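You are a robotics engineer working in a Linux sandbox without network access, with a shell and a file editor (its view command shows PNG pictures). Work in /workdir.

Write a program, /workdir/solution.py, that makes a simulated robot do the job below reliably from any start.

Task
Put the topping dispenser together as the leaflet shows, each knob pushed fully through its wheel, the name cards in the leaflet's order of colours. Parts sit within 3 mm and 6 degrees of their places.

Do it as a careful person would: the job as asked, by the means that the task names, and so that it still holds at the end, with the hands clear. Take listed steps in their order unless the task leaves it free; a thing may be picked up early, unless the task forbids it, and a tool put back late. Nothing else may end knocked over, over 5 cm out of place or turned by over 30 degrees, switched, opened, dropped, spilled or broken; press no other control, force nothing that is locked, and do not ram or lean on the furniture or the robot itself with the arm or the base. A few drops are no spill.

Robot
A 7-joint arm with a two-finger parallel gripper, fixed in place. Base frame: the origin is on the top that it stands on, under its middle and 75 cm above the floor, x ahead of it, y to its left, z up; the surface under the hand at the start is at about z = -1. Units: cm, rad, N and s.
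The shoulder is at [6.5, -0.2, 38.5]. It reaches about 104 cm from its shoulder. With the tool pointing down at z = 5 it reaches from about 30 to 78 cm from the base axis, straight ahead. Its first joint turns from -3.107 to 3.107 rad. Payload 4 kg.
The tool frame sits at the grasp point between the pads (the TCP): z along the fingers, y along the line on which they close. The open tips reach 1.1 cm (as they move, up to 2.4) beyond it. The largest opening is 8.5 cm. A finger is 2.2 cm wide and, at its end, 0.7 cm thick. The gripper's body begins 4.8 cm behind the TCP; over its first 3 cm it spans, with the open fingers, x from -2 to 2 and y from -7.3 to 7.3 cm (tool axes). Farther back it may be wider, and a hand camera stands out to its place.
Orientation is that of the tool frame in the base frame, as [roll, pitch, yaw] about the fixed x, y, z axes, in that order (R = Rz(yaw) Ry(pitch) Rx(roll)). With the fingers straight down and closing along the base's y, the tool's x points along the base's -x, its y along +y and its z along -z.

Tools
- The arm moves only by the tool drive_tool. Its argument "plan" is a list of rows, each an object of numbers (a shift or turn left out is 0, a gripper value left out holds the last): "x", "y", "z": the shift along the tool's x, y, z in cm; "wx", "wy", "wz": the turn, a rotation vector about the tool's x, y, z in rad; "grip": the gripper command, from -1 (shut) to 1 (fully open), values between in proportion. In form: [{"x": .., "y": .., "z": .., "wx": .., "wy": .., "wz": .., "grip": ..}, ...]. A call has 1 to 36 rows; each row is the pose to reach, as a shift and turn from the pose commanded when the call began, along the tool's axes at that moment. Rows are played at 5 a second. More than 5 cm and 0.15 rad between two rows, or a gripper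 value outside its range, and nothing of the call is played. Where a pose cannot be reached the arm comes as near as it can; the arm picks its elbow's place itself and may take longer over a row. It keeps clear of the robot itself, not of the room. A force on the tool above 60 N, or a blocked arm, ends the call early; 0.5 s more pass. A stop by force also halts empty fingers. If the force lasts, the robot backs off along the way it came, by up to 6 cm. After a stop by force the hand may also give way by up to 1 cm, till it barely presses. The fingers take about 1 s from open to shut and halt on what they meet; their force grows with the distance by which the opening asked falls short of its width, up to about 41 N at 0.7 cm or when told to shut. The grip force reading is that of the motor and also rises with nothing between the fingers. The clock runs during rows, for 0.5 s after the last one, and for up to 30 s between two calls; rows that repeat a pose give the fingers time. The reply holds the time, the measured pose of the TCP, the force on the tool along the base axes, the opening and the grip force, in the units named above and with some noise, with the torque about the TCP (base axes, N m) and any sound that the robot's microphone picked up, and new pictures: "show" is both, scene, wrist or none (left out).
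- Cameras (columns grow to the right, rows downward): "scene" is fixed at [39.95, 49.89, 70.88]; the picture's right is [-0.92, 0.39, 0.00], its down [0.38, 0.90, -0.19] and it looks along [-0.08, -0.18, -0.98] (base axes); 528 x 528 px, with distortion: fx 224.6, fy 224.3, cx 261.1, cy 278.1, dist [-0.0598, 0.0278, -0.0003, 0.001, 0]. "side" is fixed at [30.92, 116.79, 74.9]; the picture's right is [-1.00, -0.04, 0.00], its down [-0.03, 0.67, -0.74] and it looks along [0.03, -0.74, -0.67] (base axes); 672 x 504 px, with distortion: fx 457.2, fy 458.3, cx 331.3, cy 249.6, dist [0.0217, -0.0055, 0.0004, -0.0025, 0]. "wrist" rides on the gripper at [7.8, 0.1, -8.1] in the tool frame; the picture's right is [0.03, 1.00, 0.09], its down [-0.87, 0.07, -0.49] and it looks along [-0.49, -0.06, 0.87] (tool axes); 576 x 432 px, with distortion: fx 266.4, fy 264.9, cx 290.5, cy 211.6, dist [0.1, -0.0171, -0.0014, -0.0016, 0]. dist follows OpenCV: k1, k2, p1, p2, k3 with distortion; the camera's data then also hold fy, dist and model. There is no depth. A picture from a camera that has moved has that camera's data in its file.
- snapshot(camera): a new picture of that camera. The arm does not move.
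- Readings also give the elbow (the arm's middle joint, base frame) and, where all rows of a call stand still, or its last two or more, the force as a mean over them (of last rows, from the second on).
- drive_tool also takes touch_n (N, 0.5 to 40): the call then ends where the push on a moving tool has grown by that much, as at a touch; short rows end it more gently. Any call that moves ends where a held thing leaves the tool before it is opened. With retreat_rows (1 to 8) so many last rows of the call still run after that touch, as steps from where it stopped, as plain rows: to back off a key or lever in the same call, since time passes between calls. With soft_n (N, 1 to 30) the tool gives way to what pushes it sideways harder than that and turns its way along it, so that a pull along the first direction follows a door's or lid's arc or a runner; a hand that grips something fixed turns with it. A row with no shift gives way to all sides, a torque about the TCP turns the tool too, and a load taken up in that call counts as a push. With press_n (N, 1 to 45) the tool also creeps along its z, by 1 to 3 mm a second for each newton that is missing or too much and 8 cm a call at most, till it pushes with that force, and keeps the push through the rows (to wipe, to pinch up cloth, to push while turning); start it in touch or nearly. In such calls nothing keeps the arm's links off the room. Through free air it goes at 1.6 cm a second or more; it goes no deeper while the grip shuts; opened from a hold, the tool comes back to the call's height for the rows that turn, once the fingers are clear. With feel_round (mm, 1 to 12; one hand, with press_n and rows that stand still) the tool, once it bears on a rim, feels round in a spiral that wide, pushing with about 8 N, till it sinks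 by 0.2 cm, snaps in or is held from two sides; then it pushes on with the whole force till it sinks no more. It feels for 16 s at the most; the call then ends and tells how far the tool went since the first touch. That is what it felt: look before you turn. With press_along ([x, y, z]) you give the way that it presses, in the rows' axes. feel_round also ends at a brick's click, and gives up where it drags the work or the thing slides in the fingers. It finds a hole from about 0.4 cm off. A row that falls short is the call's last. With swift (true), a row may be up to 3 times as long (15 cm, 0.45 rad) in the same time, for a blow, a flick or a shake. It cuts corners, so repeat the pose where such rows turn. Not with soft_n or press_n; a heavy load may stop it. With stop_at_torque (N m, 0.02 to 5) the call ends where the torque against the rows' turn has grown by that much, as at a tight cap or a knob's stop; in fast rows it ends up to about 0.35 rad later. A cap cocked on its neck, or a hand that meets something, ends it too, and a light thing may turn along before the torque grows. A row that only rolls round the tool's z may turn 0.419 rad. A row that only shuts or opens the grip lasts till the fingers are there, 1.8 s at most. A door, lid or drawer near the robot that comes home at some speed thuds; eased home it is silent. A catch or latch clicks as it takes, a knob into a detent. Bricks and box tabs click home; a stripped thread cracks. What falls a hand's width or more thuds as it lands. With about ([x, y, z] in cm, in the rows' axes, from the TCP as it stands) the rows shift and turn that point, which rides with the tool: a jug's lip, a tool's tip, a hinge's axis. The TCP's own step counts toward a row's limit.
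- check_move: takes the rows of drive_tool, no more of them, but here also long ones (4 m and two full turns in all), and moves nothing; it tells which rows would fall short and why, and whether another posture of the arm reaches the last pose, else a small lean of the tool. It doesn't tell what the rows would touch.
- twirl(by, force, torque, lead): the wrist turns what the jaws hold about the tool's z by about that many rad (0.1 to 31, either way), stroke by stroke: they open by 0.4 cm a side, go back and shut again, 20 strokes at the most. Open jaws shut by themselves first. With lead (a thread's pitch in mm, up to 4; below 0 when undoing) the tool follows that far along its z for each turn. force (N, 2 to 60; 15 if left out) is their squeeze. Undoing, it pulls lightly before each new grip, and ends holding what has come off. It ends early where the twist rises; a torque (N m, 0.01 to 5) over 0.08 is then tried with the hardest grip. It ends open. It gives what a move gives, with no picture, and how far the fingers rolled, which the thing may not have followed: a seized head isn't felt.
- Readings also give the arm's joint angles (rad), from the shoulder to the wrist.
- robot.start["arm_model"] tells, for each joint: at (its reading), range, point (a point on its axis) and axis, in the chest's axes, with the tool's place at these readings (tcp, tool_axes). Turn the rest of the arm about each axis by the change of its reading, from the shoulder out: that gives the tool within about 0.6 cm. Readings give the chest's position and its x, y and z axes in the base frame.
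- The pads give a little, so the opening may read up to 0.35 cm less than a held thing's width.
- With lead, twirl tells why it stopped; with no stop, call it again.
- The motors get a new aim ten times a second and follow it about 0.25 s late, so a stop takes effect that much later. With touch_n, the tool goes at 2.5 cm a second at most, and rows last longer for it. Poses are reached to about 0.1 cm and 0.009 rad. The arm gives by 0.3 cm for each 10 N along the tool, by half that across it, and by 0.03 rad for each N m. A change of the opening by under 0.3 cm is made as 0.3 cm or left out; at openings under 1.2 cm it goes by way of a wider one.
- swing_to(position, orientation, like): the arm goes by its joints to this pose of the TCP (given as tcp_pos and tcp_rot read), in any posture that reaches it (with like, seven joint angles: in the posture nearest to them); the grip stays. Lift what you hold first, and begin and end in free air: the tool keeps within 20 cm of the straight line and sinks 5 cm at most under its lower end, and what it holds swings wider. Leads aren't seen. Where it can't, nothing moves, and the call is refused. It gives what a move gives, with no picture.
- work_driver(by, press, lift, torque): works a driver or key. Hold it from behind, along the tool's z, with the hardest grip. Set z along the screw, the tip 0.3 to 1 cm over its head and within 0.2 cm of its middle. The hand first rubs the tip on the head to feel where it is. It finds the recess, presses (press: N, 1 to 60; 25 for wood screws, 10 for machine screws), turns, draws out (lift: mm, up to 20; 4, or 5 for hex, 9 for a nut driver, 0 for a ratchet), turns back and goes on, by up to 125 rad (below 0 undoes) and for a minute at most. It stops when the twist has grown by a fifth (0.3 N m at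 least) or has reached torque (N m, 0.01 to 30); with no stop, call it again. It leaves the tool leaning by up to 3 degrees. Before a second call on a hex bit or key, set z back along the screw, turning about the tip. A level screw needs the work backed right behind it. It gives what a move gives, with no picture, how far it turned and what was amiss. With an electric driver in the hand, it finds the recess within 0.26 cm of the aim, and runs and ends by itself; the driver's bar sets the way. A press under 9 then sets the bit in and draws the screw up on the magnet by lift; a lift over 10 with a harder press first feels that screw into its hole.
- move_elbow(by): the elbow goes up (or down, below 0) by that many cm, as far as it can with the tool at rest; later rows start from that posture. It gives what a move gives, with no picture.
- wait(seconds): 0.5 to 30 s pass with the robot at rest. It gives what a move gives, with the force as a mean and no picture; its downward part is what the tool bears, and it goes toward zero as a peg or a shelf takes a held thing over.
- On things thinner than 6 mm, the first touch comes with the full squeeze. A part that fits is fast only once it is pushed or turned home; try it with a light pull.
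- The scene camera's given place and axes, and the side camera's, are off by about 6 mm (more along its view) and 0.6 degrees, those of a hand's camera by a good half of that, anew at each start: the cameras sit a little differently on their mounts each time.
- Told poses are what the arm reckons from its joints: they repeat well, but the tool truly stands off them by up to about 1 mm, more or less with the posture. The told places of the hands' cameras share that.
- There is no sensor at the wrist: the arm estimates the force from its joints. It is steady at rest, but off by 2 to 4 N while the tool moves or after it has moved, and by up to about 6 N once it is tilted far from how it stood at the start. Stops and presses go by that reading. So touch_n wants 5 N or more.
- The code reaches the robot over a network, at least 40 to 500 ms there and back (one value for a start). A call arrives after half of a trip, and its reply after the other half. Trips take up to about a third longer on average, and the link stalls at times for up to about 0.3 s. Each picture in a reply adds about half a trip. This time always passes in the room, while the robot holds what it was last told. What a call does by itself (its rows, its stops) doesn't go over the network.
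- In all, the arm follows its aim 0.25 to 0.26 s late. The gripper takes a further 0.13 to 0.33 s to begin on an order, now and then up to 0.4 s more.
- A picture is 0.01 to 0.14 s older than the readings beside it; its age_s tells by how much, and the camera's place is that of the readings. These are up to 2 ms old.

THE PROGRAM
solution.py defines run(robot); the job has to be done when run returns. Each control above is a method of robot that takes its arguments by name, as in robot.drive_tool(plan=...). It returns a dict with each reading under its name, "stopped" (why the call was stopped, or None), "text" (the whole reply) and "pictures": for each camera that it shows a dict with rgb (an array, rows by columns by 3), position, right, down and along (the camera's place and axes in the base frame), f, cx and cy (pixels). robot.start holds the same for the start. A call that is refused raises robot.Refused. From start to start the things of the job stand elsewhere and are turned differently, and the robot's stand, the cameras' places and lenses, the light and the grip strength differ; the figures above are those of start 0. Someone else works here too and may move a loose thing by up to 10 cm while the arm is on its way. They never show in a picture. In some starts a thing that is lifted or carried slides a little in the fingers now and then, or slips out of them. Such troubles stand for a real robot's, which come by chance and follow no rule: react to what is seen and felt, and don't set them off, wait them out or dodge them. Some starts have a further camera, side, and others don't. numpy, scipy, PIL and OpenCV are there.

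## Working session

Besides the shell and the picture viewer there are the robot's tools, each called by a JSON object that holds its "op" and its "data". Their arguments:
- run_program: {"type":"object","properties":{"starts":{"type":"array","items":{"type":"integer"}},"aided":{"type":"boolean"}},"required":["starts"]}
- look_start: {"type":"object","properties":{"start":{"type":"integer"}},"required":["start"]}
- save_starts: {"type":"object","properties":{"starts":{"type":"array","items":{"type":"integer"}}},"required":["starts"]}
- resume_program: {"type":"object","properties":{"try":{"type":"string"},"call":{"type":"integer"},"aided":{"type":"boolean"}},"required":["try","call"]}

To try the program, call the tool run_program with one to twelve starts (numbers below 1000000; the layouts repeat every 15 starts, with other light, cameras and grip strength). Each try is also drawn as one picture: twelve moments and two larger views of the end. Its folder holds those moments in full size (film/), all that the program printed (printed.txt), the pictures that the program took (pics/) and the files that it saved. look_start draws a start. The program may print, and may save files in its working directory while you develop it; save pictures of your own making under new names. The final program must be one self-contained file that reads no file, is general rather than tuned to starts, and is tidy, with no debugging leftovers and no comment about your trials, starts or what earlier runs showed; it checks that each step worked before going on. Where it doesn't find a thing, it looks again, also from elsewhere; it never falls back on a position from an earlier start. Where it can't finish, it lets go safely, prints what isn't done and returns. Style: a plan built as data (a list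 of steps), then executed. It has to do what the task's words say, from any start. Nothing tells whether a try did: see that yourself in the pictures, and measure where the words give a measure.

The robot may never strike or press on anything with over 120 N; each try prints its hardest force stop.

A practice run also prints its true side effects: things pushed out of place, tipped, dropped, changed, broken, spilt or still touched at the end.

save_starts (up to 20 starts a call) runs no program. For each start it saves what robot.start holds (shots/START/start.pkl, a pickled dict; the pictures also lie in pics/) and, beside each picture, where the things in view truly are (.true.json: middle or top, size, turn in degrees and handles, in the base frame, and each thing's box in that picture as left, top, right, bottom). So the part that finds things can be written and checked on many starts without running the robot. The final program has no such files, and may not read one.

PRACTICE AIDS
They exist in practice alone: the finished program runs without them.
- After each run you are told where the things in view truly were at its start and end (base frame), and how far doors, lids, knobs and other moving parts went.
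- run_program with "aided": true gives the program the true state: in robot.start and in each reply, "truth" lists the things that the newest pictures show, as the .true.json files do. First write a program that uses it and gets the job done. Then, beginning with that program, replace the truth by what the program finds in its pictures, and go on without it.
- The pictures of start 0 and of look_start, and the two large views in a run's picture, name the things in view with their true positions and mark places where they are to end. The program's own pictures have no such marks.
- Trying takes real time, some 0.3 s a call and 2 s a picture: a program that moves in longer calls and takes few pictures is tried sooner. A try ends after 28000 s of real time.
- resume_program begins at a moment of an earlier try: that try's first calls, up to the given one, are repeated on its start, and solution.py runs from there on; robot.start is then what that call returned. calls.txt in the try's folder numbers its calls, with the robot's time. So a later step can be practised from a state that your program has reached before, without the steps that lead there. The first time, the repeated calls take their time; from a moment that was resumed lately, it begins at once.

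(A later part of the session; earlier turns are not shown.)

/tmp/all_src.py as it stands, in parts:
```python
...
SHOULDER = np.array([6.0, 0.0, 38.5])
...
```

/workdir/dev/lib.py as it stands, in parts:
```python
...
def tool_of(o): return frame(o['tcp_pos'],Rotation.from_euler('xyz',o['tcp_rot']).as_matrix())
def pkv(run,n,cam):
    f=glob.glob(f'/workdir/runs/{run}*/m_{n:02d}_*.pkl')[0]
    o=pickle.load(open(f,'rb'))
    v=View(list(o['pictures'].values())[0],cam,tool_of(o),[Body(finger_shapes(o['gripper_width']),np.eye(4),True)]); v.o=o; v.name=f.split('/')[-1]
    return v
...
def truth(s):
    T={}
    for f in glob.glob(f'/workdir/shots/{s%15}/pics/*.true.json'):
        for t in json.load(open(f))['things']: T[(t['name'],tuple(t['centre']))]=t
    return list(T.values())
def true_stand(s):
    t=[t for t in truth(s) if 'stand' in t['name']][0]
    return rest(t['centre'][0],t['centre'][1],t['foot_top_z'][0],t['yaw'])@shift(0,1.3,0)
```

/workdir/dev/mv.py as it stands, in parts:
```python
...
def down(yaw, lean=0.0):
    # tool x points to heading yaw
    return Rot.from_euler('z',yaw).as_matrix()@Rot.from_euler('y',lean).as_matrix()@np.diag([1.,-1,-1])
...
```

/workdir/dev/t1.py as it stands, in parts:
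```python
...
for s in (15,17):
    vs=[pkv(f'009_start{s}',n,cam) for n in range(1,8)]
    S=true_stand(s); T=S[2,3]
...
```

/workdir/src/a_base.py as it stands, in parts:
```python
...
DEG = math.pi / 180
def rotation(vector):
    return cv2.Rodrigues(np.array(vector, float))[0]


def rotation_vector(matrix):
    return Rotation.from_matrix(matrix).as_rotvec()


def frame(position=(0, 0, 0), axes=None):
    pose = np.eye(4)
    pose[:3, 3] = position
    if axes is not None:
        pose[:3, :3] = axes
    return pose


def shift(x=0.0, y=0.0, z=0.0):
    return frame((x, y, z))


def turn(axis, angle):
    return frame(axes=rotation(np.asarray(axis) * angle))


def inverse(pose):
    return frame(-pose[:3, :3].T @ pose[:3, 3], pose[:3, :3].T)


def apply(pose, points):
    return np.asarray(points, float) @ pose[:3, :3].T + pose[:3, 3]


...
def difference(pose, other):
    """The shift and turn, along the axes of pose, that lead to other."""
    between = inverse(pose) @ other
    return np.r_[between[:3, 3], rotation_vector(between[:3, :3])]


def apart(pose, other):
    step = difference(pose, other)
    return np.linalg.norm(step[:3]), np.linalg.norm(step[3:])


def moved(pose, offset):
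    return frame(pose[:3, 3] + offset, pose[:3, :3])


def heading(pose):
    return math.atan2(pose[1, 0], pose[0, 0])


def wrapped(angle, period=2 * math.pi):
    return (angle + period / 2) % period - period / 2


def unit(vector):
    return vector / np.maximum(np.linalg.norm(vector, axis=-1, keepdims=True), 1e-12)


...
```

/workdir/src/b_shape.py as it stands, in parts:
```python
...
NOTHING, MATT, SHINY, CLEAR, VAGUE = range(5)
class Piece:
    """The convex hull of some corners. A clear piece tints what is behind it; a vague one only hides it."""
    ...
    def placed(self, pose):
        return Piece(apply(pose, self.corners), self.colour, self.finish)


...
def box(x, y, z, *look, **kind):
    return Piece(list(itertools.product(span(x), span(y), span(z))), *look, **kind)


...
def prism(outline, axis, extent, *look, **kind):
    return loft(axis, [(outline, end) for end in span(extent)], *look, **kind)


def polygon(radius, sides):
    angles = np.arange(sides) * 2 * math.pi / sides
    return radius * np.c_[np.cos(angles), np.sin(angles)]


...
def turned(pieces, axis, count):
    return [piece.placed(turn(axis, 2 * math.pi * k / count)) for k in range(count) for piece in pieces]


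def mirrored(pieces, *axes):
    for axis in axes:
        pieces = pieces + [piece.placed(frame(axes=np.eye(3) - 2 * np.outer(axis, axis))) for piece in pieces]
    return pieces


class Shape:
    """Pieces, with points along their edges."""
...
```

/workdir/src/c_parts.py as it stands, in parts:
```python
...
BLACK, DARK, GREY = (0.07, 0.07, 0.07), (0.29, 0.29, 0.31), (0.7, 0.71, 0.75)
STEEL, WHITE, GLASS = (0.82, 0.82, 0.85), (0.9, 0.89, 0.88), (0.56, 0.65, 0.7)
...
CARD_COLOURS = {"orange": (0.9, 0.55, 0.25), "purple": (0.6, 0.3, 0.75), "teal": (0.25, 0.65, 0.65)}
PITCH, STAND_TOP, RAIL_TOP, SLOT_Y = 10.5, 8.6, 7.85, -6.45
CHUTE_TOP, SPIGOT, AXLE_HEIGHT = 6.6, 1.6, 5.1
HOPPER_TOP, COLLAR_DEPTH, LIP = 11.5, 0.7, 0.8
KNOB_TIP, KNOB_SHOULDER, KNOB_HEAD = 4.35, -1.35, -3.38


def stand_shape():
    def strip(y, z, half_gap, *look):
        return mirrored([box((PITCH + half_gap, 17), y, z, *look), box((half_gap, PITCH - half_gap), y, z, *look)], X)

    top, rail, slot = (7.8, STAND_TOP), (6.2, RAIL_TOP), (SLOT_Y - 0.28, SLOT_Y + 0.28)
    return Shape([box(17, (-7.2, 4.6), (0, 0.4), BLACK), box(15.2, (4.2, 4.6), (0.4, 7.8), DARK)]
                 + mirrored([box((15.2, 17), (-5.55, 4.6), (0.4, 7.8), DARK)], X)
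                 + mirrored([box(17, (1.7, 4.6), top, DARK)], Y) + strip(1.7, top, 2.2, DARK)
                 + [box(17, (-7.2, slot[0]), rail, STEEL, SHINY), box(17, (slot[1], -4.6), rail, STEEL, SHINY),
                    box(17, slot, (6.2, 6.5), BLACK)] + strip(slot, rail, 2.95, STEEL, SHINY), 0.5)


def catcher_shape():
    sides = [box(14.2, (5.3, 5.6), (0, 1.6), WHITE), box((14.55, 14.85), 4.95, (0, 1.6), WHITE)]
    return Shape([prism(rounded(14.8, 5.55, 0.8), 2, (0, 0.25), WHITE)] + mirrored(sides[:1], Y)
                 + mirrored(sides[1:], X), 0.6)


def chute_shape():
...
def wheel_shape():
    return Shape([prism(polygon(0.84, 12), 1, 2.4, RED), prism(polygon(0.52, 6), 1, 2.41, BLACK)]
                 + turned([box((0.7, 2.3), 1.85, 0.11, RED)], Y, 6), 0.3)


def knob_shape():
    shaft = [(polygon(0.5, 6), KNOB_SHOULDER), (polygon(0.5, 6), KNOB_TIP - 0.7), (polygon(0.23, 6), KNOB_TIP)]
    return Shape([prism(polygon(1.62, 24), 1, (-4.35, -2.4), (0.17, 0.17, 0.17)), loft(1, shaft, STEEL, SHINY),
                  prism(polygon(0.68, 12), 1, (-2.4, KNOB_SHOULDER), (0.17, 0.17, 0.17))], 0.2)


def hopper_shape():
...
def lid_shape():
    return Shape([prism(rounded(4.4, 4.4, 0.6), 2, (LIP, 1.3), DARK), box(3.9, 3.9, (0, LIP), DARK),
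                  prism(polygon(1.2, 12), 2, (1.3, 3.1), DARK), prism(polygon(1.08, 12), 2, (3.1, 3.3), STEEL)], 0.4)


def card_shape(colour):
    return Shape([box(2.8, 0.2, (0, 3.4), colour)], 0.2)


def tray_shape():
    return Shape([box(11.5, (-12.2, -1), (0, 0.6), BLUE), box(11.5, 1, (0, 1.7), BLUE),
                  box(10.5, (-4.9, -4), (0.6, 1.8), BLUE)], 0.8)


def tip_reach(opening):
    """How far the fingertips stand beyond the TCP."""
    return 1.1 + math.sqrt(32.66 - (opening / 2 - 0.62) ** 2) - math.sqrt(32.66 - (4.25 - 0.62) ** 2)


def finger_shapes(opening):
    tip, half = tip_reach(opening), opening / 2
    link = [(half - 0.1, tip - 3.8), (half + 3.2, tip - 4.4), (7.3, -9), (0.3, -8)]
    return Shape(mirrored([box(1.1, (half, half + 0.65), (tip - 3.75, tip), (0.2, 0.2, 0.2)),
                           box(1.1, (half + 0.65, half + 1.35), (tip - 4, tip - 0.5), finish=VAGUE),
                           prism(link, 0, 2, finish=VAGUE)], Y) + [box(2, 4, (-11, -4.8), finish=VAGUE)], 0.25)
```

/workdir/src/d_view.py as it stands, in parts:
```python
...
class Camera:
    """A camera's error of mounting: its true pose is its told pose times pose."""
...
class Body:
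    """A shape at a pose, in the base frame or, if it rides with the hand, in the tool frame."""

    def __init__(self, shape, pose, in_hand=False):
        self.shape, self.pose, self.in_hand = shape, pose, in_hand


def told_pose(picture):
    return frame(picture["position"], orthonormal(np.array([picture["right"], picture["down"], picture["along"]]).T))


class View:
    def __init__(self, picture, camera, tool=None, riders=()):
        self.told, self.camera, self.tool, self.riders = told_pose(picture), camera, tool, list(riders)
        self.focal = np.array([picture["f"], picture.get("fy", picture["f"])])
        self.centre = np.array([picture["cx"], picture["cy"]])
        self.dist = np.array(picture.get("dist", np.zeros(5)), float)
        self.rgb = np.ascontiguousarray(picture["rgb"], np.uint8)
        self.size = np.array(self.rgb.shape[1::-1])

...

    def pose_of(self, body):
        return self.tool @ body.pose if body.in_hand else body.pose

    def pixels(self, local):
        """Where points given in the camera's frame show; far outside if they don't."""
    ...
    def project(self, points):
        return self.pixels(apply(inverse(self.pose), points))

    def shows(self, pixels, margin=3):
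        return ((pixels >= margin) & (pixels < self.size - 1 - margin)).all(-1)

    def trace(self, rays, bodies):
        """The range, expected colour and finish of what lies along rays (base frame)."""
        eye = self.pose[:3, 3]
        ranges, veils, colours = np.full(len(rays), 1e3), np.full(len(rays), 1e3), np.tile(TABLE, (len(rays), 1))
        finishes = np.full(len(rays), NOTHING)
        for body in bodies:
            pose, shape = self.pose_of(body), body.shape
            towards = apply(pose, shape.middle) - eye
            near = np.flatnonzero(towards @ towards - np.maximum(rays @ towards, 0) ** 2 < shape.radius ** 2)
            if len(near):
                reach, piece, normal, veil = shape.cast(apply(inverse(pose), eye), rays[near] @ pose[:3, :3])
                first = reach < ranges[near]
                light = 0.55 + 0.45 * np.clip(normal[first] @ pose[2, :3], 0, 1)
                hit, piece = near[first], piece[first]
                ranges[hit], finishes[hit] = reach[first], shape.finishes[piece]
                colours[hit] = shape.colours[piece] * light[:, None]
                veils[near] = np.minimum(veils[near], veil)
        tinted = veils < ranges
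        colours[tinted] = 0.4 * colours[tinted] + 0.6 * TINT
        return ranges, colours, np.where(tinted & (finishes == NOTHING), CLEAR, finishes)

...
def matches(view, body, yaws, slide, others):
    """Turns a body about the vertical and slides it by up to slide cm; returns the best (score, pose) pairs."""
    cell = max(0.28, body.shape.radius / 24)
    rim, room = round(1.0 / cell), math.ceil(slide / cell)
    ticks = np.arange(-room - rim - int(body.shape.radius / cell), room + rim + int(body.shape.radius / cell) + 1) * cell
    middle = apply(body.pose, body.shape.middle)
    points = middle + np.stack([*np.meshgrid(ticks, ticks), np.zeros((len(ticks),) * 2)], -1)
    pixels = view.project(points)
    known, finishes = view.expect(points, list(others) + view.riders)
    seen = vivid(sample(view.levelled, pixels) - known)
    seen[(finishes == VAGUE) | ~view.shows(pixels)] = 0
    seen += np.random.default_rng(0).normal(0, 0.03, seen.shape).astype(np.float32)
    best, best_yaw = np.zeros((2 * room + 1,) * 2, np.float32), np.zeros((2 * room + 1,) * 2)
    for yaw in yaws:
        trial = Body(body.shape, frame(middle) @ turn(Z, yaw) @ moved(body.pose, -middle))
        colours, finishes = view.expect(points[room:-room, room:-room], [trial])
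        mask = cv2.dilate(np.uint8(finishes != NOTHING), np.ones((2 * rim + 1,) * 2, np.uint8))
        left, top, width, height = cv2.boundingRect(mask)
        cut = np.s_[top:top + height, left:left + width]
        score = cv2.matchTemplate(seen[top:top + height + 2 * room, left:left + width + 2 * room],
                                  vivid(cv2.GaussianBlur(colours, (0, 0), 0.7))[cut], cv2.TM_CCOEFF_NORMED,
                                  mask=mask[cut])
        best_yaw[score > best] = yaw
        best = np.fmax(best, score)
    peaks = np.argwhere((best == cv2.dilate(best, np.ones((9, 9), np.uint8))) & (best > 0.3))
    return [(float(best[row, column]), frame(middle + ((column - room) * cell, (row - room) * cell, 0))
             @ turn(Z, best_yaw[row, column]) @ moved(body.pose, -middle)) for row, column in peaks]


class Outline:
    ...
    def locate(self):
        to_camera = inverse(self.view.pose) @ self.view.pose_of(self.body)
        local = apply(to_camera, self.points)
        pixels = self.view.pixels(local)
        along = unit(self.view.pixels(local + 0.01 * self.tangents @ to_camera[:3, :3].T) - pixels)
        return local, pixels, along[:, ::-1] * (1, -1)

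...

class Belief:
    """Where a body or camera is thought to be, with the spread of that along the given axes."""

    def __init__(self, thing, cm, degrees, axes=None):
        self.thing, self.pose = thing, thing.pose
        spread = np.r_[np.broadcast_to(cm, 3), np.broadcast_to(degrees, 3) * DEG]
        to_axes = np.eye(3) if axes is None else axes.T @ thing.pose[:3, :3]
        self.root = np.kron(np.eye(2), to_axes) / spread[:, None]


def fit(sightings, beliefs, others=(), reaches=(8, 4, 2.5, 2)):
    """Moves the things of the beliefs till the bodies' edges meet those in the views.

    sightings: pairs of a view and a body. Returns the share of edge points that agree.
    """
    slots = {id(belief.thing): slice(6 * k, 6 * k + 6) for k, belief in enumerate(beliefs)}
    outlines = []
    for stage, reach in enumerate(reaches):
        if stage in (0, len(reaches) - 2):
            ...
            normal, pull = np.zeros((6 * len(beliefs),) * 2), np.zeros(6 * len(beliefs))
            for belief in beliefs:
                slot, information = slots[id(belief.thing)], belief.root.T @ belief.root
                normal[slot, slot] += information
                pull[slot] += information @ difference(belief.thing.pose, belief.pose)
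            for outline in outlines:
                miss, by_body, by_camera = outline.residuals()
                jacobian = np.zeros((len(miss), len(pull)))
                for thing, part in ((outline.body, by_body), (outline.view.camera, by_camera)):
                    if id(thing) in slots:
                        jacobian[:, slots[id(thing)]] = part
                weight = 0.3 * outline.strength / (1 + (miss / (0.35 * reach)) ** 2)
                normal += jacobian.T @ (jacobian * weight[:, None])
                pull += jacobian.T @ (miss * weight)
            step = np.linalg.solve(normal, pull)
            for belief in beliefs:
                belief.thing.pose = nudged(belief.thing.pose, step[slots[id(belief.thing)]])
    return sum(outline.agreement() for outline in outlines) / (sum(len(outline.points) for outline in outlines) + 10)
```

View /workdir/v/a.png

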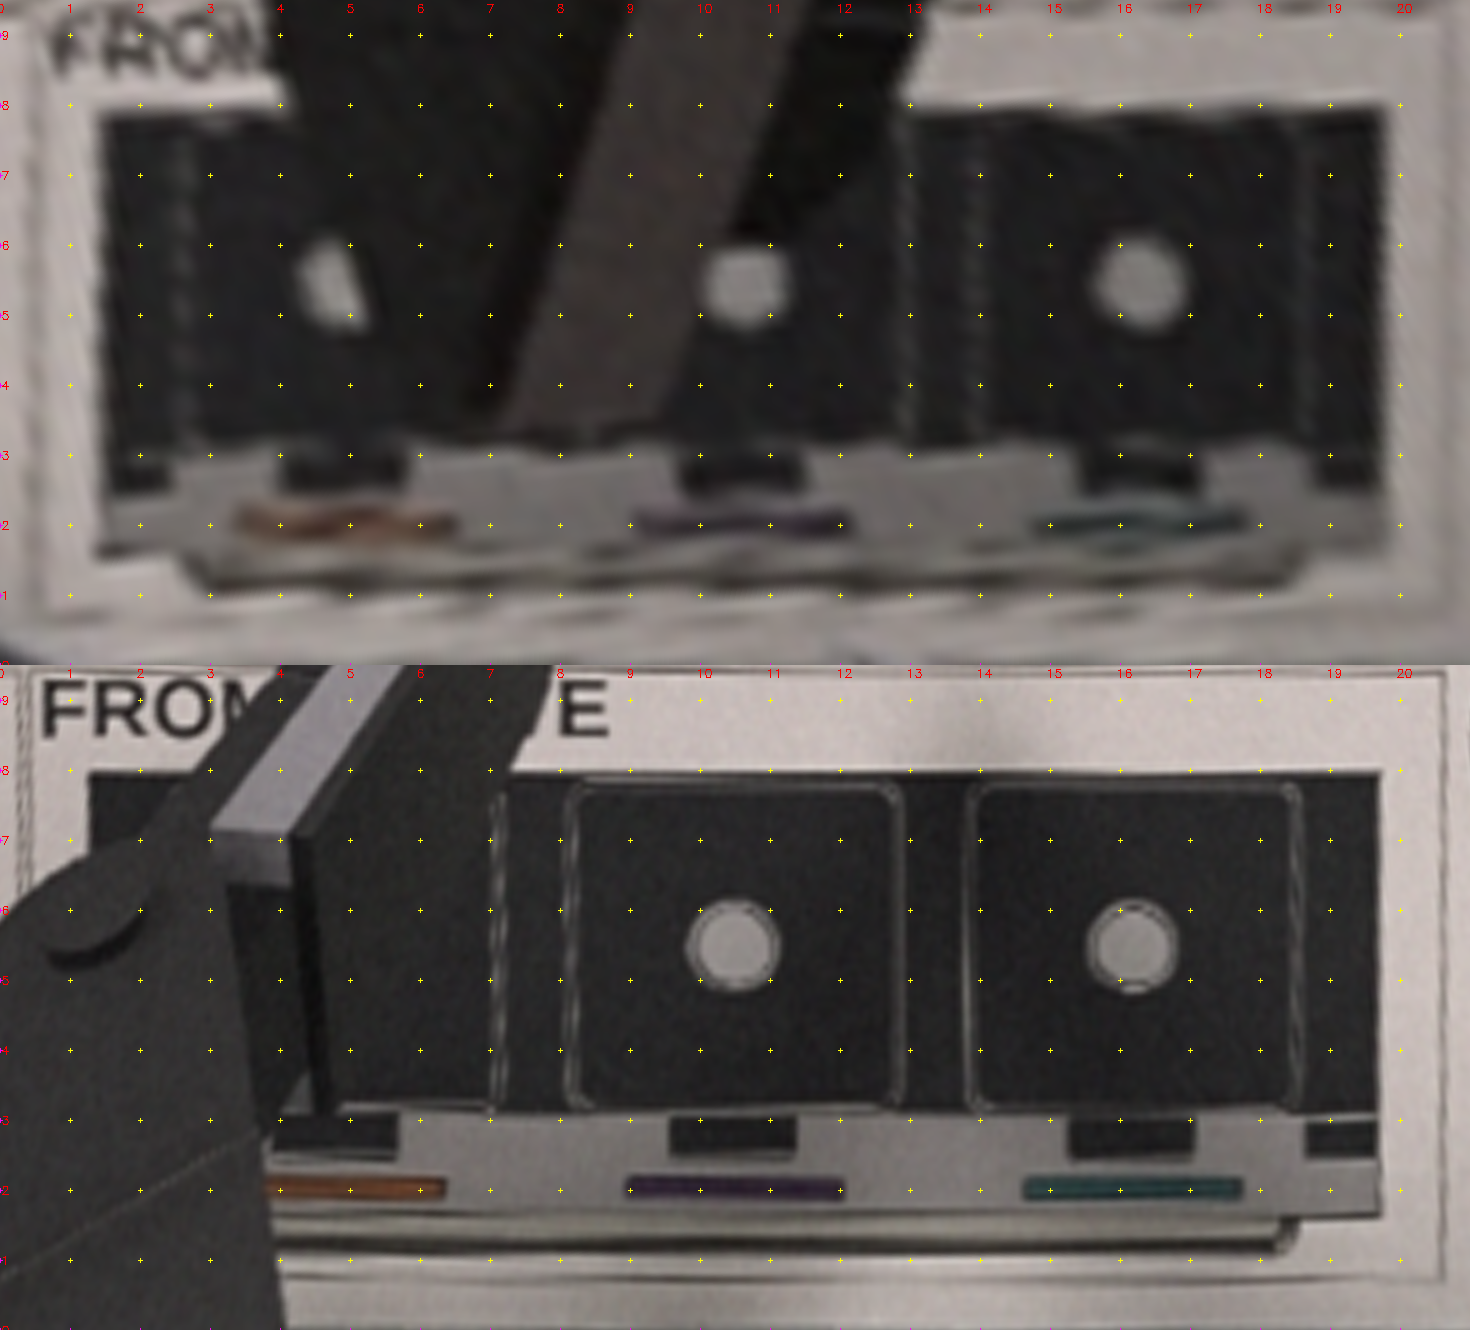

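```bash
cd /workdir; python3 - <<'E'
s=open('src/a_base.py').read()
s=s.replace('''def apart(pose, other):''','''def adjoint(pose):
    """Maps a small shift and turn along a pose's own axes to the same motion along its parent's."""
    axes = pose[:3, :3]
    return np.block([[axes, np.cross(pose[:3, 3], axes.T).T], [np.zeros((3, 3)), axes]])


def apart(pose, other):''')
s=s.replace('''def unit(vector):''','''def tilt(tool):
    """The angle between the fingers and straight down."""
    return math.acos(np.clip(-tool[2, 2], -1, 1))


def turns(axis, count):
    return [turn(axis, 2 * math.pi * k / count) for k in range(count)]


def unit(vector):''')
open('src/a_base.py','w').write(s)

s=open('src/b_shape.py').read()
s=s.replace("[piece.placed(turn(axis, 2 * math.pi * k / count)) for k in range(count) for piece in pieces]","[piece.placed(pose) for pose in turns(axis, count) for piece in pieces]")
open('src/b_shape.py','w').write(s)

s=open('src/c_parts.py').read()
a=s.index('def tip_reach')
s=s[:a]+'''def on_leaflet(pieces):
    return [piece.placed(LEAFLET_PAGE) for piece in pieces]


def leaflet_shape(x=20.7, y=(0, 30.2)):
    return Shape(on_leaflet([box(x, y, (-0.2, 0), WHITE, SHINY), box((1.3, 19.7), (3.1, 8), (0, 0.01), DARK)]), 0.8)


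def tip_reach(opening):
    """How far the fingertips stand beyond the TCP."""
    return 1.1 + math.sqrt(32.66 - (opening / 2 - 0.62) ** 2) - math.sqrt(32.66 - (4.25 - 0.62) ** 2)


def fingers(opening):
    tip, half = tip_reach(opening), opening / 2
    pad = [(x * side, tip - z) for side in (-1, 1) for x, z in ((1.1, 3.75), (1.1, 0.45), (0.65, 0))]
    back = [(half + 0.65, tip - 0.4), (half + 1.35, tip - 1.1), (half + 1.35, tip - 4), (half + 0.65, tip - 4)]
    link = [(half - 0.1, tip - 3.8), (half + 1.4, tip - 3.8), (half + 3.1, tip - 4.6), (6.3 + half / 4.25, -7.5),
            (6.3 + half / 4.25, -9.5), (0.3, -9.5)]
    return mirrored([prism(pad, 1, (half, half + 0.65), (0.2, 0.2, 0.2)), prism(back, 0, 1.1, finish=VAGUE),
                     prism(link, 0, 2, finish=VAGUE)], Y) + [box(2, 4, (-11, -4.8), finish=VAGUE)]


@functools.lru_cache(maxsize=None)
def hand_shape(opening):
    """The fingers, the gripper's body, its cameras and the wrist."""
    return Shape([Piece(piece.corners) for piece in fingers(opening)]
                 + [prism(polygon(4.0, 8), 2, (-16, -8.8)), prism(polygon(5.0, 8), 2, (-35, -16)),
                    box((3, 10.3), 1.8, (-12.5, -8.3)), box((3.5, 8), 4.6, (-17.5, -14.3)),
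                    box((-5.3, -2.9), 2, (-12.6, -8.8))], 1.2)
'''
s=s.replace("KNOB_TIP, KNOB_SHOULDER, KNOB_HEAD = 4.35, -1.35, -3.38\n","KNOB_TIP, KNOB_SHOULDER, KNOB_HEAD = 4.35, -1.35, -3.38\nLEAFLET_PAGE = turn(X, 60 * DEG)\nLEAFLET_STRIPS = [(4.8, 2.0, 0), (10.5, 2.0, 0), (16.2, 2.0, 0)]\n")
s=s.replace("box(15.2, (4.2, 4.6), (0.4, 7.8), DARK)","box(15.2, (3.2, 4.6), (0.4, 7.8), DARK)")
open('src/c_parts.py','w').write(s)

s=open('src/d_view.py').read()
s=s.replace('''    """A shape at a pose, in the base frame or, if it rides with the hand, in the tool frame."""

    def __init__(self, shape, pose, in_hand=False):
        self.shape, self.pose, self.in_hand = shape, pose, in_hand
''','''    """A shape at a pose, which is given in the frame of what it rides on, else in the base frame."""

    def __init__(self, shape, pose, on=None):
        self.shape, self.pose, self.on = shape, pose, on

    @property
    def place(self):
        return self.pose if self.on is None else self.on.place @ self.pose
''')
s=s.replace('''    def __init__(self, picture, camera, tool=None, riders=()):
        self.told, self.camera, self.tool, self.riders = told_pose(picture), camera, tool, list(riders)
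''','''    def __init__(self, picture, camera, riders=()):
        self.told, self.camera, self.riders = told_pose(picture), camera, list(riders)
''')
s=s.replace('''    def pose_of(self, body):
        return self.tool @ body.pose if body.in_hand else body.pose

''','')
s=s.replace("self.pose_of(body)","body.place").replace("self.view.pose_of(self.body)","self.body.place")
a=s.index('class Belief'); b=s.index('def fit(')
s=s[:a]+'''class Belief:
    """Where a body or camera is thought to be, and by how much it may be off, along and about some frame's axes."""

    def __init__(self, thing, cm, degrees, about=None):
        self.thing, self.pose = thing, thing.pose
        spread = np.r_[np.broadcast_to(cm, 3), np.broadcast_to(degrees, 3) * DEG]
        self.root = (np.eye(6) if about is None else adjoint(inverse(about) @ thing.pose)) / spread[:, None]


'''+s[b:]
s=s.replace('''                for thing, part in ((outline.body, by_body), (outline.view.camera, by_camera)):
''','''                by_carrier = by_body @ adjoint(inverse(outline.body.pose))
                for thing, part in ((outline.body, by_body), (outline.body.on, by_carrier),
                                    (outline.view.camera, by_camera)):
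''')
s=s.replace("middle = apply(body.pose, body.shape.middle)","middle = apply(body.place, body.shape.middle)").replace("moved(body.pose, -middle)","moved(body.place, -middle)")
open('src/d_view.py','w').write(s)
s=open('dev/lib.py').read()
s=s.replace("cam,tool_of(o),[Body(finger_shapes(o['gripper_width']),np.eye(4),True)]); v.o=o","cam,[Body(Shape(fingers(o['gripper_width']),0.25),tool_of(o))]); v.o=o")
open('dev/lib.py','w').write(s)
E
cat > src/f_kinds.py <<'E'

# ----------------------------------------------------------------------------------------------
# How each kind of thing lies, is taken and goes in
# ----------------------------------------------------------------------------------------------

@dataclass(eq=False)
class Grasp:
    pose: np.ndarray  # of the tool, in the thing's frame
    width: float  # on which the fingers close
    opening: float  # with which they come
    cost: float


def pinches(contact, across, width, opening, depth, leans, copies=(np.eye(4),), cost=0.0):
    """Grasps that close along across on a contact, which then lies depth behind the fingertips.

    The fingers point down, leaned about the line on which they close by each of the leans (degrees).
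    """
    grasps = []
    for lean, side, copy in itertools.product(leans, (1, -1), copies):
        along = rotation(across * lean * DEG) @ -Z
        pose = frame(contact - (tip_reach(width) - depth) * along, np.c_[np.cross(side * across, along), side * across, along])
        grasps.append(Grasp(copy @ pose, width, opening, cost))
    return grasps


def lying(shape, *attitudes):
    """Each attitude, raised so that the shape rests on z = 0."""
    return [moved(attitude, -Z * apply(attitude, shape.corners)[:, 2].min()) for attitude in attitudes]


def both(first, second):
    return [a @ b for a in first for b in second]


@dataclass(eq=False)
class Kind:
    name: str
    shape: Shape
    hull: Shape  # what others keep clear of
    yaws: range  # degrees at which a search tries it
    rests: list = field(default_factory=lambda: [np.eye(4)])  # how it can lie on the table; the usual way first
    sign: Shape = None  # what a search looks for, if not all of it
    lookalikes: list = field(default_factory=lambda: [np.eye(4)])  # turns that a search doesn't tell apart
    twins: list = field(default_factory=lambda: [np.eye(4)])  # turns that leave it as it is
    margin: float = 0.4
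    grasps: list = ()
    host: "Kind" = None
    seat: tuple = (0, 0, 0)  # its place in the host's frame
    way_in: tuple = (0, 0, 0)  # from where it is let go to where it is just free of the host
    short: tuple = (0, 0, 0)  # from its place to where it is let go; the rest is a push
    pushes: list = ()  # tool poses at which the shut fingers touch it for that push


def make_kinds():
    quarter, half = math.pi / 2, math.pi
    every_lean, upright = range(-180, 180, 15), np.eye(4)
    stand = Kind("stand", stand_shape(), Shape([box(17, 4.6, (0, STAND_TOP)), box(17, (-7.2, 0), (6.2, RAIL_TOP)),
                                                box(17, (-7.2, 0), (0, 0.4))]), range(0, 360, 8), margin=0.15)
    tray = Kind("tray", tray_shape(), tray_shape(), range(0, 360, 10), margin=0.0)
    leaflet = Kind("leaflet", leaflet_shape(), Shape([prism([(0, 0), (15, 26.3), (20, 26.3), (20, 0)], 0, 20.7)], 2),
                   range(0, 360, 8), sign=leaflet_shape((0, 20.7), (0, 9.5)), margin=1.0)

    catcher = Kind("crumb catcher", catcher_shape(), Shape([box(14.85, 5.6, (0, 1.6))]), range(0, 180, 6),
                   twins=turns(Z, 2), grasps=pinches(-5.45 * Y + 1.15 * Z, Y, 0.3, 2.4, 0.6, [0], turns(Z, 2)),
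                   host=stand, seat=(0, -2.55, 0.4), short=(0, -4.9, 0.15), way_in=(0, -5.4, 0),
                   pushes=pinches(-6.35 * Y + 0.75 * Z, X, 0, 0, 0, [24, 32]))

    shape = chute_shape()
    walls = mirrored([box((2.5, 2.8), 2.8, (SPIGOT, CHUTE_TOP))], X) + mirrored([box(2.5, (2, 2.8), (SPIGOT, 6.3)),
                                                                               box(2.5, (2.5, 2.8), (6.3, CHUTE_TOP))], Y)
    chute = Kind("chute", shape, Shape(walls + [box(2.1, 1.6, (0, SPIGOT))]), range(0, 360, 15),
                 lying(shape, upright, turn(X, quarter), turn(X, half)), lookalikes=turns(Z, 4)[:2], twins=turns(Z, 2),
                 grasps=pinches(4.5 * Z, X, 5.6, 7.2, 1.2, every_lean, turns(Z, 4)[:2]),
                 host=stand, seat=(0, 0, STAND_TOP - SPIGOT), way_in=(0, 0, SPIGOT))

    shape = wheel_shape()
    wheel = Kind("wheel", shape, Shape([prism(polygon(2.3, 6), 1, 1.85), box(0.8, 2.4, 0.8)]), range(0, 180, 20),
                 lying(shape, upright, turn(X, quarter)), twins=both(turns(Z, 2), turns(Y, 6)),
                 grasps=pinches(1.95 * Z, X, 2.45, 4.0, 0.65, range(-30, 31, 10), turns(Y, 6))
                 + pinches(0 * Z, Y, 4.8, 6.4, 0.9, every_lean, cost=1.0),
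                 host=chute, seat=(0, 0, AXLE_HEIGHT), way_in=(0, 0, 3.6))

    shape = knob_shape()
    knob = Kind("knob", shape, Shape([prism(polygon(1.7, 8), 1, (-4.35, -2.4)), box(0.5, (-2.4, KNOB_TIP), 0.5)]),
                range(0, 360, 12), lying(shape, turn(X, -11 * DEG), turn(X, quarter)), twins=turns(Y, 6), margin=0.2,
                grasps=pinches(KNOB_HEAD * Y + 1.3 * Z, Y, 1.95, 3.1, 0.5, [0], turns(Y, 36)),
                host=chute, seat=(0, -2.8 - KNOB_SHOULDER, AXLE_HEIGHT), short=(0, -1.0, 0), way_in=(0, -4.7, 0),
                pushes=pinches(-5.35 * Y, X, 0, 0, 0.3, [10, 20, 30]))

    shape = hopper_shape()
    hopper = Kind("hopper", shape, Shape([box(3.25, 3.25, (0, 2)), box(4.3, 4.3, (2, HOPPER_TOP))]), range(0, 360, 15),
                  lying(shape, upright, turn(X, quarter), turn(X, half)), twins=turns(Z, 4), margin=0.3,
                  grasps=pinches(-4.15 * Y + 10 * Z, Y, 0.3, 2.6, 1.5, range(-60, 61, 10), turns(Z, 4)),
                  host=chute, seat=(0, 0, CHUTE_TOP - COLLAR_DEPTH), way_in=(0, 0, COLLAR_DEPTH))

    shape = lid_shape()
    lid = Kind("lid", shape, Shape([box(4.4, 4.4, (0, 1.3)), box(1.2, 1.2, (1.3, 3.3))]), range(0, 360, 15),
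               lying(shape, upright, turn(X, half - 24 * DEG)), twins=turns(Z, 4),
               grasps=pinches(2.7 * Z, X, 2.4, 4.4, 0.85, range(-20, 21, 10), turns(Z, 24)[:12]),
               host=hopper, seat=(0, 0, HOPPER_TOP - LIP), way_in=(0, 0, LIP))

    cards = {}
    for colour, rgb in CARD_COLOURS.items():
        shape = card_shape(rgb)
        cards[colour] = Kind(colour + " card", shape, card_shape(rgb), range(0, 360, 12),
                             lying(shape, upright, turn(X, quarter)), twins=turns(Z, 2), margin=0.1,
                             grasps=pinches(2.75 * Z, X, 5.6, 6.4, 0.7, range(-60, 61, 5)),
                             host=stand, seat=(0, SLOT_Y, RAIL_TOP - 1.3), way_in=(0, 0, 1.3))
    return stand, tray, leaflet, catcher, chute, wheel, knob, hopper, lid, cards


STAND, TRAY, LEAFLET, CATCHER, CHUTE, WHEEL, KNOB, HOPPER, LID, CARDS = make_kinds()
ROBOT_PIECES = [box((-10, 12.5), (-12.5, 21.7), (-2, 11)), prism(polygon(5.2, 8) + SHOULDER[:2], 2, (11, 33)),
                prism(polygon(3.5, 8) + (-4.5, 17.2), 2, (11, 90))]
ROBOT = Kind("robot", Shape([Piece(piece.corners, finish=VAGUE) for piece in ROBOT_PIECES]), Shape(ROBOT_PIECES, 2),
             range(0), margin=0.8)
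E
cat > src/g_bench.py <<'E'

# ----------------------------------------------------------------------------------------------
# What is known to be on the table
# ----------------------------------------------------------------------------------------------

class Part(Body):
    def __init__(self, kind, pose):
        super().__init__(kind.shape, pose)
        self.kind, self.bay = kind, None


class Room:
    """The hulls that the hand and what it holds have to keep clear of."""

    def __init__(self, parts, table):
        self.table, self.first = table, []
        planes, points = [], []
        for part in parts:
            hull, place, margin = part.kind.hull, part.place, part.kind.margin if part.bay is None else 0.0
            normals = hull.planes[:, :3] @ place[:3, :3].T
            self.first += list(hull.first + sum(map(len, planes)))
            planes.append(np.c_[normals, hull.planes[:, 3] - normals @ place[:3, 3] - margin])
            spots = apply(place, np.vstack([hull.points, hull.corners]))
            points.append(np.c_[spots, np.full(len(spots), margin)])
        self.planes, self.points = np.vstack(planes).astype(np.float32), np.vstack(points)

    def distance(self, points):
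        heights = self.planes[:, :3] @ points.astype(np.float32).T + self.planes[:, 3:]
        return np.minimum(np.maximum.reduceat(heights, self.first).min(0), points[:, 2] - self.table)

    def gap(self, pose, shape):
        """The least room round a shape at a pose."""
        local = apply(inverse(pose), self.points[:, :3])
        near = ((local > shape.low - 3) & (local < shape.high + 3)).all(1)
        return min(self.distance(apply(pose, np.vstack([shape.points, shape.corners]))).min(),
                   (shape.distance(local[near]) - self.points[near, 3]).min(initial=3.0))


def upright_frame(pose):
    return frame(pose[:3, 3])


class Bench:
    """The things on the table, as the pictures have shown them."""

    SURE = 0.45

    def __init__(self):
        self.parts, self.stand, self.table = [Part(ROBOT, np.eye(4))], None, -1.0

    def of(self, kind):
        return [part for part in self.parts if part.kind is kind]

    def loose(self, kind):
        return [part for part in self.of(kind) if part.on is None]

    def fitted(self, kind, bay):
        return next((part for part in self.of(kind) if part.bay == bay), None)

    def room(self, *leave_out):
        return Room([part for part in self.parts if part not in leave_out], self.table)

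    def tiles(self, x, y, size):
        """The middles of squares that cover a stretch of the table, given in the stand's frame."""
        ticks = [np.linspace(low + size / 2, high - size / 2, math.ceil((high - low) / size)) for low, high in (x, y)]
        return apply(self.stand.pose, [(a, b, 0) for a, b in itertools.product(*ticks)])

    def best_views(self, views, point, count):
        """The views that show a point nearest and clear of the fingers."""
        def badness(view):
            pixel = view.project(point)
            return np.linalg.norm(view.pose[:3, 3] - point) * (2 if pixel[1] > 0.58 * view.size[1] else 1) \
                * (1 if view.shows(pixel, 45) else 1.5)

        return sorted((view for view in views if view.shows(view.project(point), 12)), key=badness)[:count]

    def settle(self, part, views, cm=1.0, degrees=10, height=0.15, reaches=(8, 4, 2.5, 2)):
        """Fits a loose part to some views, trying the turns that look alike. Returns how well it agrees."""
        views = self.best_views(views, apply(part.pose, part.shape.middle), 3)
        start, outcomes = part.pose, []
        for lookalike in part.kind.lookalikes:
            part.pose = start @ lookalike
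            lean = 3 if part.kind is KNOB else 0.5
            belief = Belief(part, (cm, cm, height), (lean, lean, degrees), upright_frame(part.pose))
            outcomes.append((fit([(view, part) for view in views], [belief], self.parts, reaches), part.pose))
        agreement, part.pose = max(outcomes, key=lambda outcome: outcome[0])
        return agreement

    def overlaps(self, part):
        middle = apply(part.place, part.kind.hull.middle)
        return any(np.linalg.norm(apply(other.place, other.kind.hull.middle) - middle) < 2.2
                   or other.kind.hull.distance(apply(inverse(other.place), [middle]))[0] < 0
                   for other in self.parts if other is not part and other.kind is not TRAY)

    def search(self, kind, views, spots, slide, rests=None, count=1, height=0.15):
        """Looks for things of a kind round some spots, and adds up to count of them."""
        sign, candidates = kind.sign or kind.shape, []
        for spot, rest in itertools.product(spots, rests or kind.rests[:1]):
            body = Body(sign, moved(rest, (*(spot - apply(rest, sign.middle))[:2], self.table)))
            for view in self.best_views(views, apply(body.pose, sign.middle), 2 if kind is HOPPER else 1):
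                candidates += matches(view, body, distinct_yaws(kind, rest), slide, self.parts)
        tried, found = [], []
        for likeness, pose in sorted(candidates, key=lambda candidate: -candidate[0]):
            part = Part(kind, pose)
            if len(tried) < 5 + 4 * count and not self.overlaps(part) and \
                    all(np.linalg.norm(pose[:3, 3] - other[:3, 3]) > 0.7 or abs(pose[2, :3] @ other[2, :3]) < 0.9
                        for other in tried):
                tried.append(pose)
                found.append((self.settle(part, views, height=height), likeness, part))
        added = []
        for agreement, likeness, part in sorted(found, key=lambda entry: -entry[0] * entry[1]):
            if agreement > self.SURE and len(added) < count and not self.overlaps(part):
                part.merit = agreement, likeness
                added.append(part)
                self.parts.append(part)
        return added


def distinct_yaws(kind, rest):
    """The kind's yaws, without those at which it would look as at an earlier one."""
    repeats = [rotation_vector((rest @ twin @ inverse(rest))[:3, :3]) for twin in both(kind.twins, kind.lookalikes)]
    period = min([abs(w[2]) for w in repeats if abs(w[2]) > 0.1 and math.hypot(*w[:2]) < 0.01] + [2 * math.pi])
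    return [yaw * DEG for yaw in kind.yaws if yaw * DEG < period - 0.01]
E
cat > dev/t2.py <<'E'
from lib import *
import time
for s in (15,16,17,18):
    cam=Camera(); B=Bench(); vs=[pkv(f'009_start{s}',n,cam) for n in range(1,8)]
    t0=time.time()
    spots=[apply(frame(SHOULDER*(1,1,0))@turn(Z,b*DEG),(30,0,0)) for b in (-45,0,45)]
    B.stand,=B.search(STAND,vs,spots,14,height=0.6)
    fit([(v,B.stand) for v in vs],[Belief(B.stand,1,(0.02,0.02,3)),Belief(cam,0.35,0.35)],B.parts); B.table=B.stand.pose[2,3]
    print(s,'stand',difference(true_stand(s),B.stand.pose),difference(np.eye(4),cam.pose),round(time.time()-t0,1))
    def rep(name,L):
        global t0
        out=[]
        for p in L:
            mid=apply(p.pose,p.shape.middle)
            d=min([(np.linalg.norm(mid[:2]-t['centre'][:2]),wrapped(heading(p.pose)/DEG-t['yaw'],180)) for t in truth(s) if t['name'].endswith(p.kind.name.split()[-1])]+[(99,0)])
            out.append(f'{p.merit[0]:.2f}/{p.merit[1]:.2f}'+(f'[{d[0]:.1f} {d[1]:.0f}]' if d[0]<2 else f'({mid[0]:.0f},{mid[1]:.0f},{heading(p.pose)/DEG:.0f})'))
        print('  ',name,f'{time.time()-t0:.1f}s',*out); t0=time.time()
    t0=time.time()
    for kind,n,sl in ((LEAFLET,1,14),(TRAY,1,14),(CATCHER,1,14),(LID,3,7),(WHEEL,3,7),(CHUTE,3,7),(HOPPER,3,7)):
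        rep(kind.name,B.search(kind,vs,B.tiles((-50,66),(-30,30),2*sl),sl,count=n))
    T=B.of(TRAY)[0]
    rep('knob',B.search(KNOB,vs,apply(T.pose,[(x,-7,0) for x in (-7.6,0,7.6)]),4.5,[shift(z=2.25)],3))
    for c,k in CARDS.items(): rep(c,B.search(k,vs,apply(T.pose,[(x,0,0) for x in (-7.6,0,7.6)]),2,[shift(z=0.4)]))
E
cd dev; python3 t2.py
```

```text
15 stand [ 0.138 -0.175 -0.065 -0.006  0.004  0.006] [-0.099 -0.097 -0.048 -0.    -0.002  0.001] 2.4
   leaflet 5.2s 0.84/0.81(-3,46,107)
   tray 4.0s 0.60/0.52(25,65,-73)
   crumb catcher 3.4s 0.87/0.75[0.3 -0]
   lid 3.0s 0.94/0.92[0.3 89] 0.91/0.86[0.2 0] 0.80/0.73(18,9,32)
   wheel 2.9s 0.83/0.91[0.5 0] 0.51/0.90[0.4 72] 0.46/0.49(11,48,76)
   chute 3.9s 0.87/0.80[0.3 1] 0.85/0.72[0.5 -0]
   hopper 6.4s 0.79/0.73(29,-11,27) 0.76/0.68[0.2 -89] 0.71/0.53[0.3 -88]
   knob 0.7s 0.87/0.55[0.4 0] 0.90/0.52[0.5 0] 0.84/0.55(24,73,106)
   orange 0.2s
   purple 0.2s
   teal 0.2s
16 stand [ 0.099 -0.076 -0.262 -0.001 -0.002 -0.009] [ 0.095  0.142  0.064 -0.001  0.    -0.003] 2.2
   leaflet 5.1s
   tray 4.0s 0.89/0.52(42,53,80)
   crumb catcher 3.4s 0.80/0.83[0.3 -1]
   lid 3.2s 0.91/0.91[0.2 -0] 0.88/0.91(26,-2,4) 0.91/0.86[0.3 -90]
   wheel 3.2s 0.87/0.91[0.4 -0] 0.85/0.92(55,66,118) 0.84/0.91[0.4 0]
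   chute 3.9s 0.85/0.77[0.4 0] 0.82/0.79[0.4 0] 0.84/0.74[0.3 -0]
   hopper 7.4s 0.73/0.72(23,-17,82) 0.74/0.64[0.2 90] 0.60/0.54[0.3 90]
   knob 0.9s 0.91/0.59(44,59,90) 0.89/0.59[0.4 -1] 0.50/0.60(44,57,129)
   orange 0.1s 0.93/0.64[0.3 -0]
   purple 0.2s 0.95/0.34[0.3 -0]
   teal 0.1s
17 stand [ 0.214 -0.133  0.467  0.002 -0.005  0.002] [-0.02  -0.074  0.052  0.006  0.003 -0.001] 2.3
   leaflet 5.2s 0.90/0.83(41,48,51)
   tray 4.0s 0.54/0.52(67,27,-127)
   crumb catcher 3.4s 0.79/0.79[0.3 0]
   lid 3.1s 0.93/0.88[0.3 -1] 0.85/0.90(24,-10,67)
   wheel 3.0s 0.90/0.92(53,30,82) 0.89/0.92[0.5 -0] 0.75/0.84[0.6 -1]
   chute 4.2s 0.81/0.73[0.6 0] 0.81/0.62[0.7 -1] 0.76/0.44[0.5 -1]
   hopper 7.5s 0.75/0.75(12,-24,35) 0.71/0.57[0.2 -0]
   knob 0.7s 0.47/0.50(67,24,88) 0.47/0.46[1.6 27]
   orange 0.2s
   purple 0.1s
   teal 0.2s
18 stand [ 0.023  0.044 -0.966 -0.011 -0.001  0.004] [ 0.4   -0.105 -0.038  0.001 -0.001  0.001] 2.4
   leaflet 5.3s 0.83/0.84(6,46,87)
   tray 4.1s
   crumb catcher 3.4s 0.84/0.78[0.1 -0]
   lid 3.1s 0.92/0.88[0.0 -90] 0.92/0.84(24,-12,7) 0.94/0.69[0.1 1]
   wheel 3.2s 0.86/0.89(54,58,69) 0.83/0.86[0.1 0] 0.51/0.91[0.1 67]
   chute 4.2s 0.85/0.82[0.2 -0] 0.87/0.70[0.1 -0] 0.86/0.66[0.2 0]
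   hopper 7.3s 0.81/0.68(13,-22,33) 0.76/0.64[0.2 -89] 0.72/0.51[0.1 -89]Traceback (most recent call last):
  File "/workdir/dev/t2.py", line 21, in <module>
    T=B.of(TRAY)[0]
      ~~~~~~~~~~^^^
IndexError: list index out of range
```

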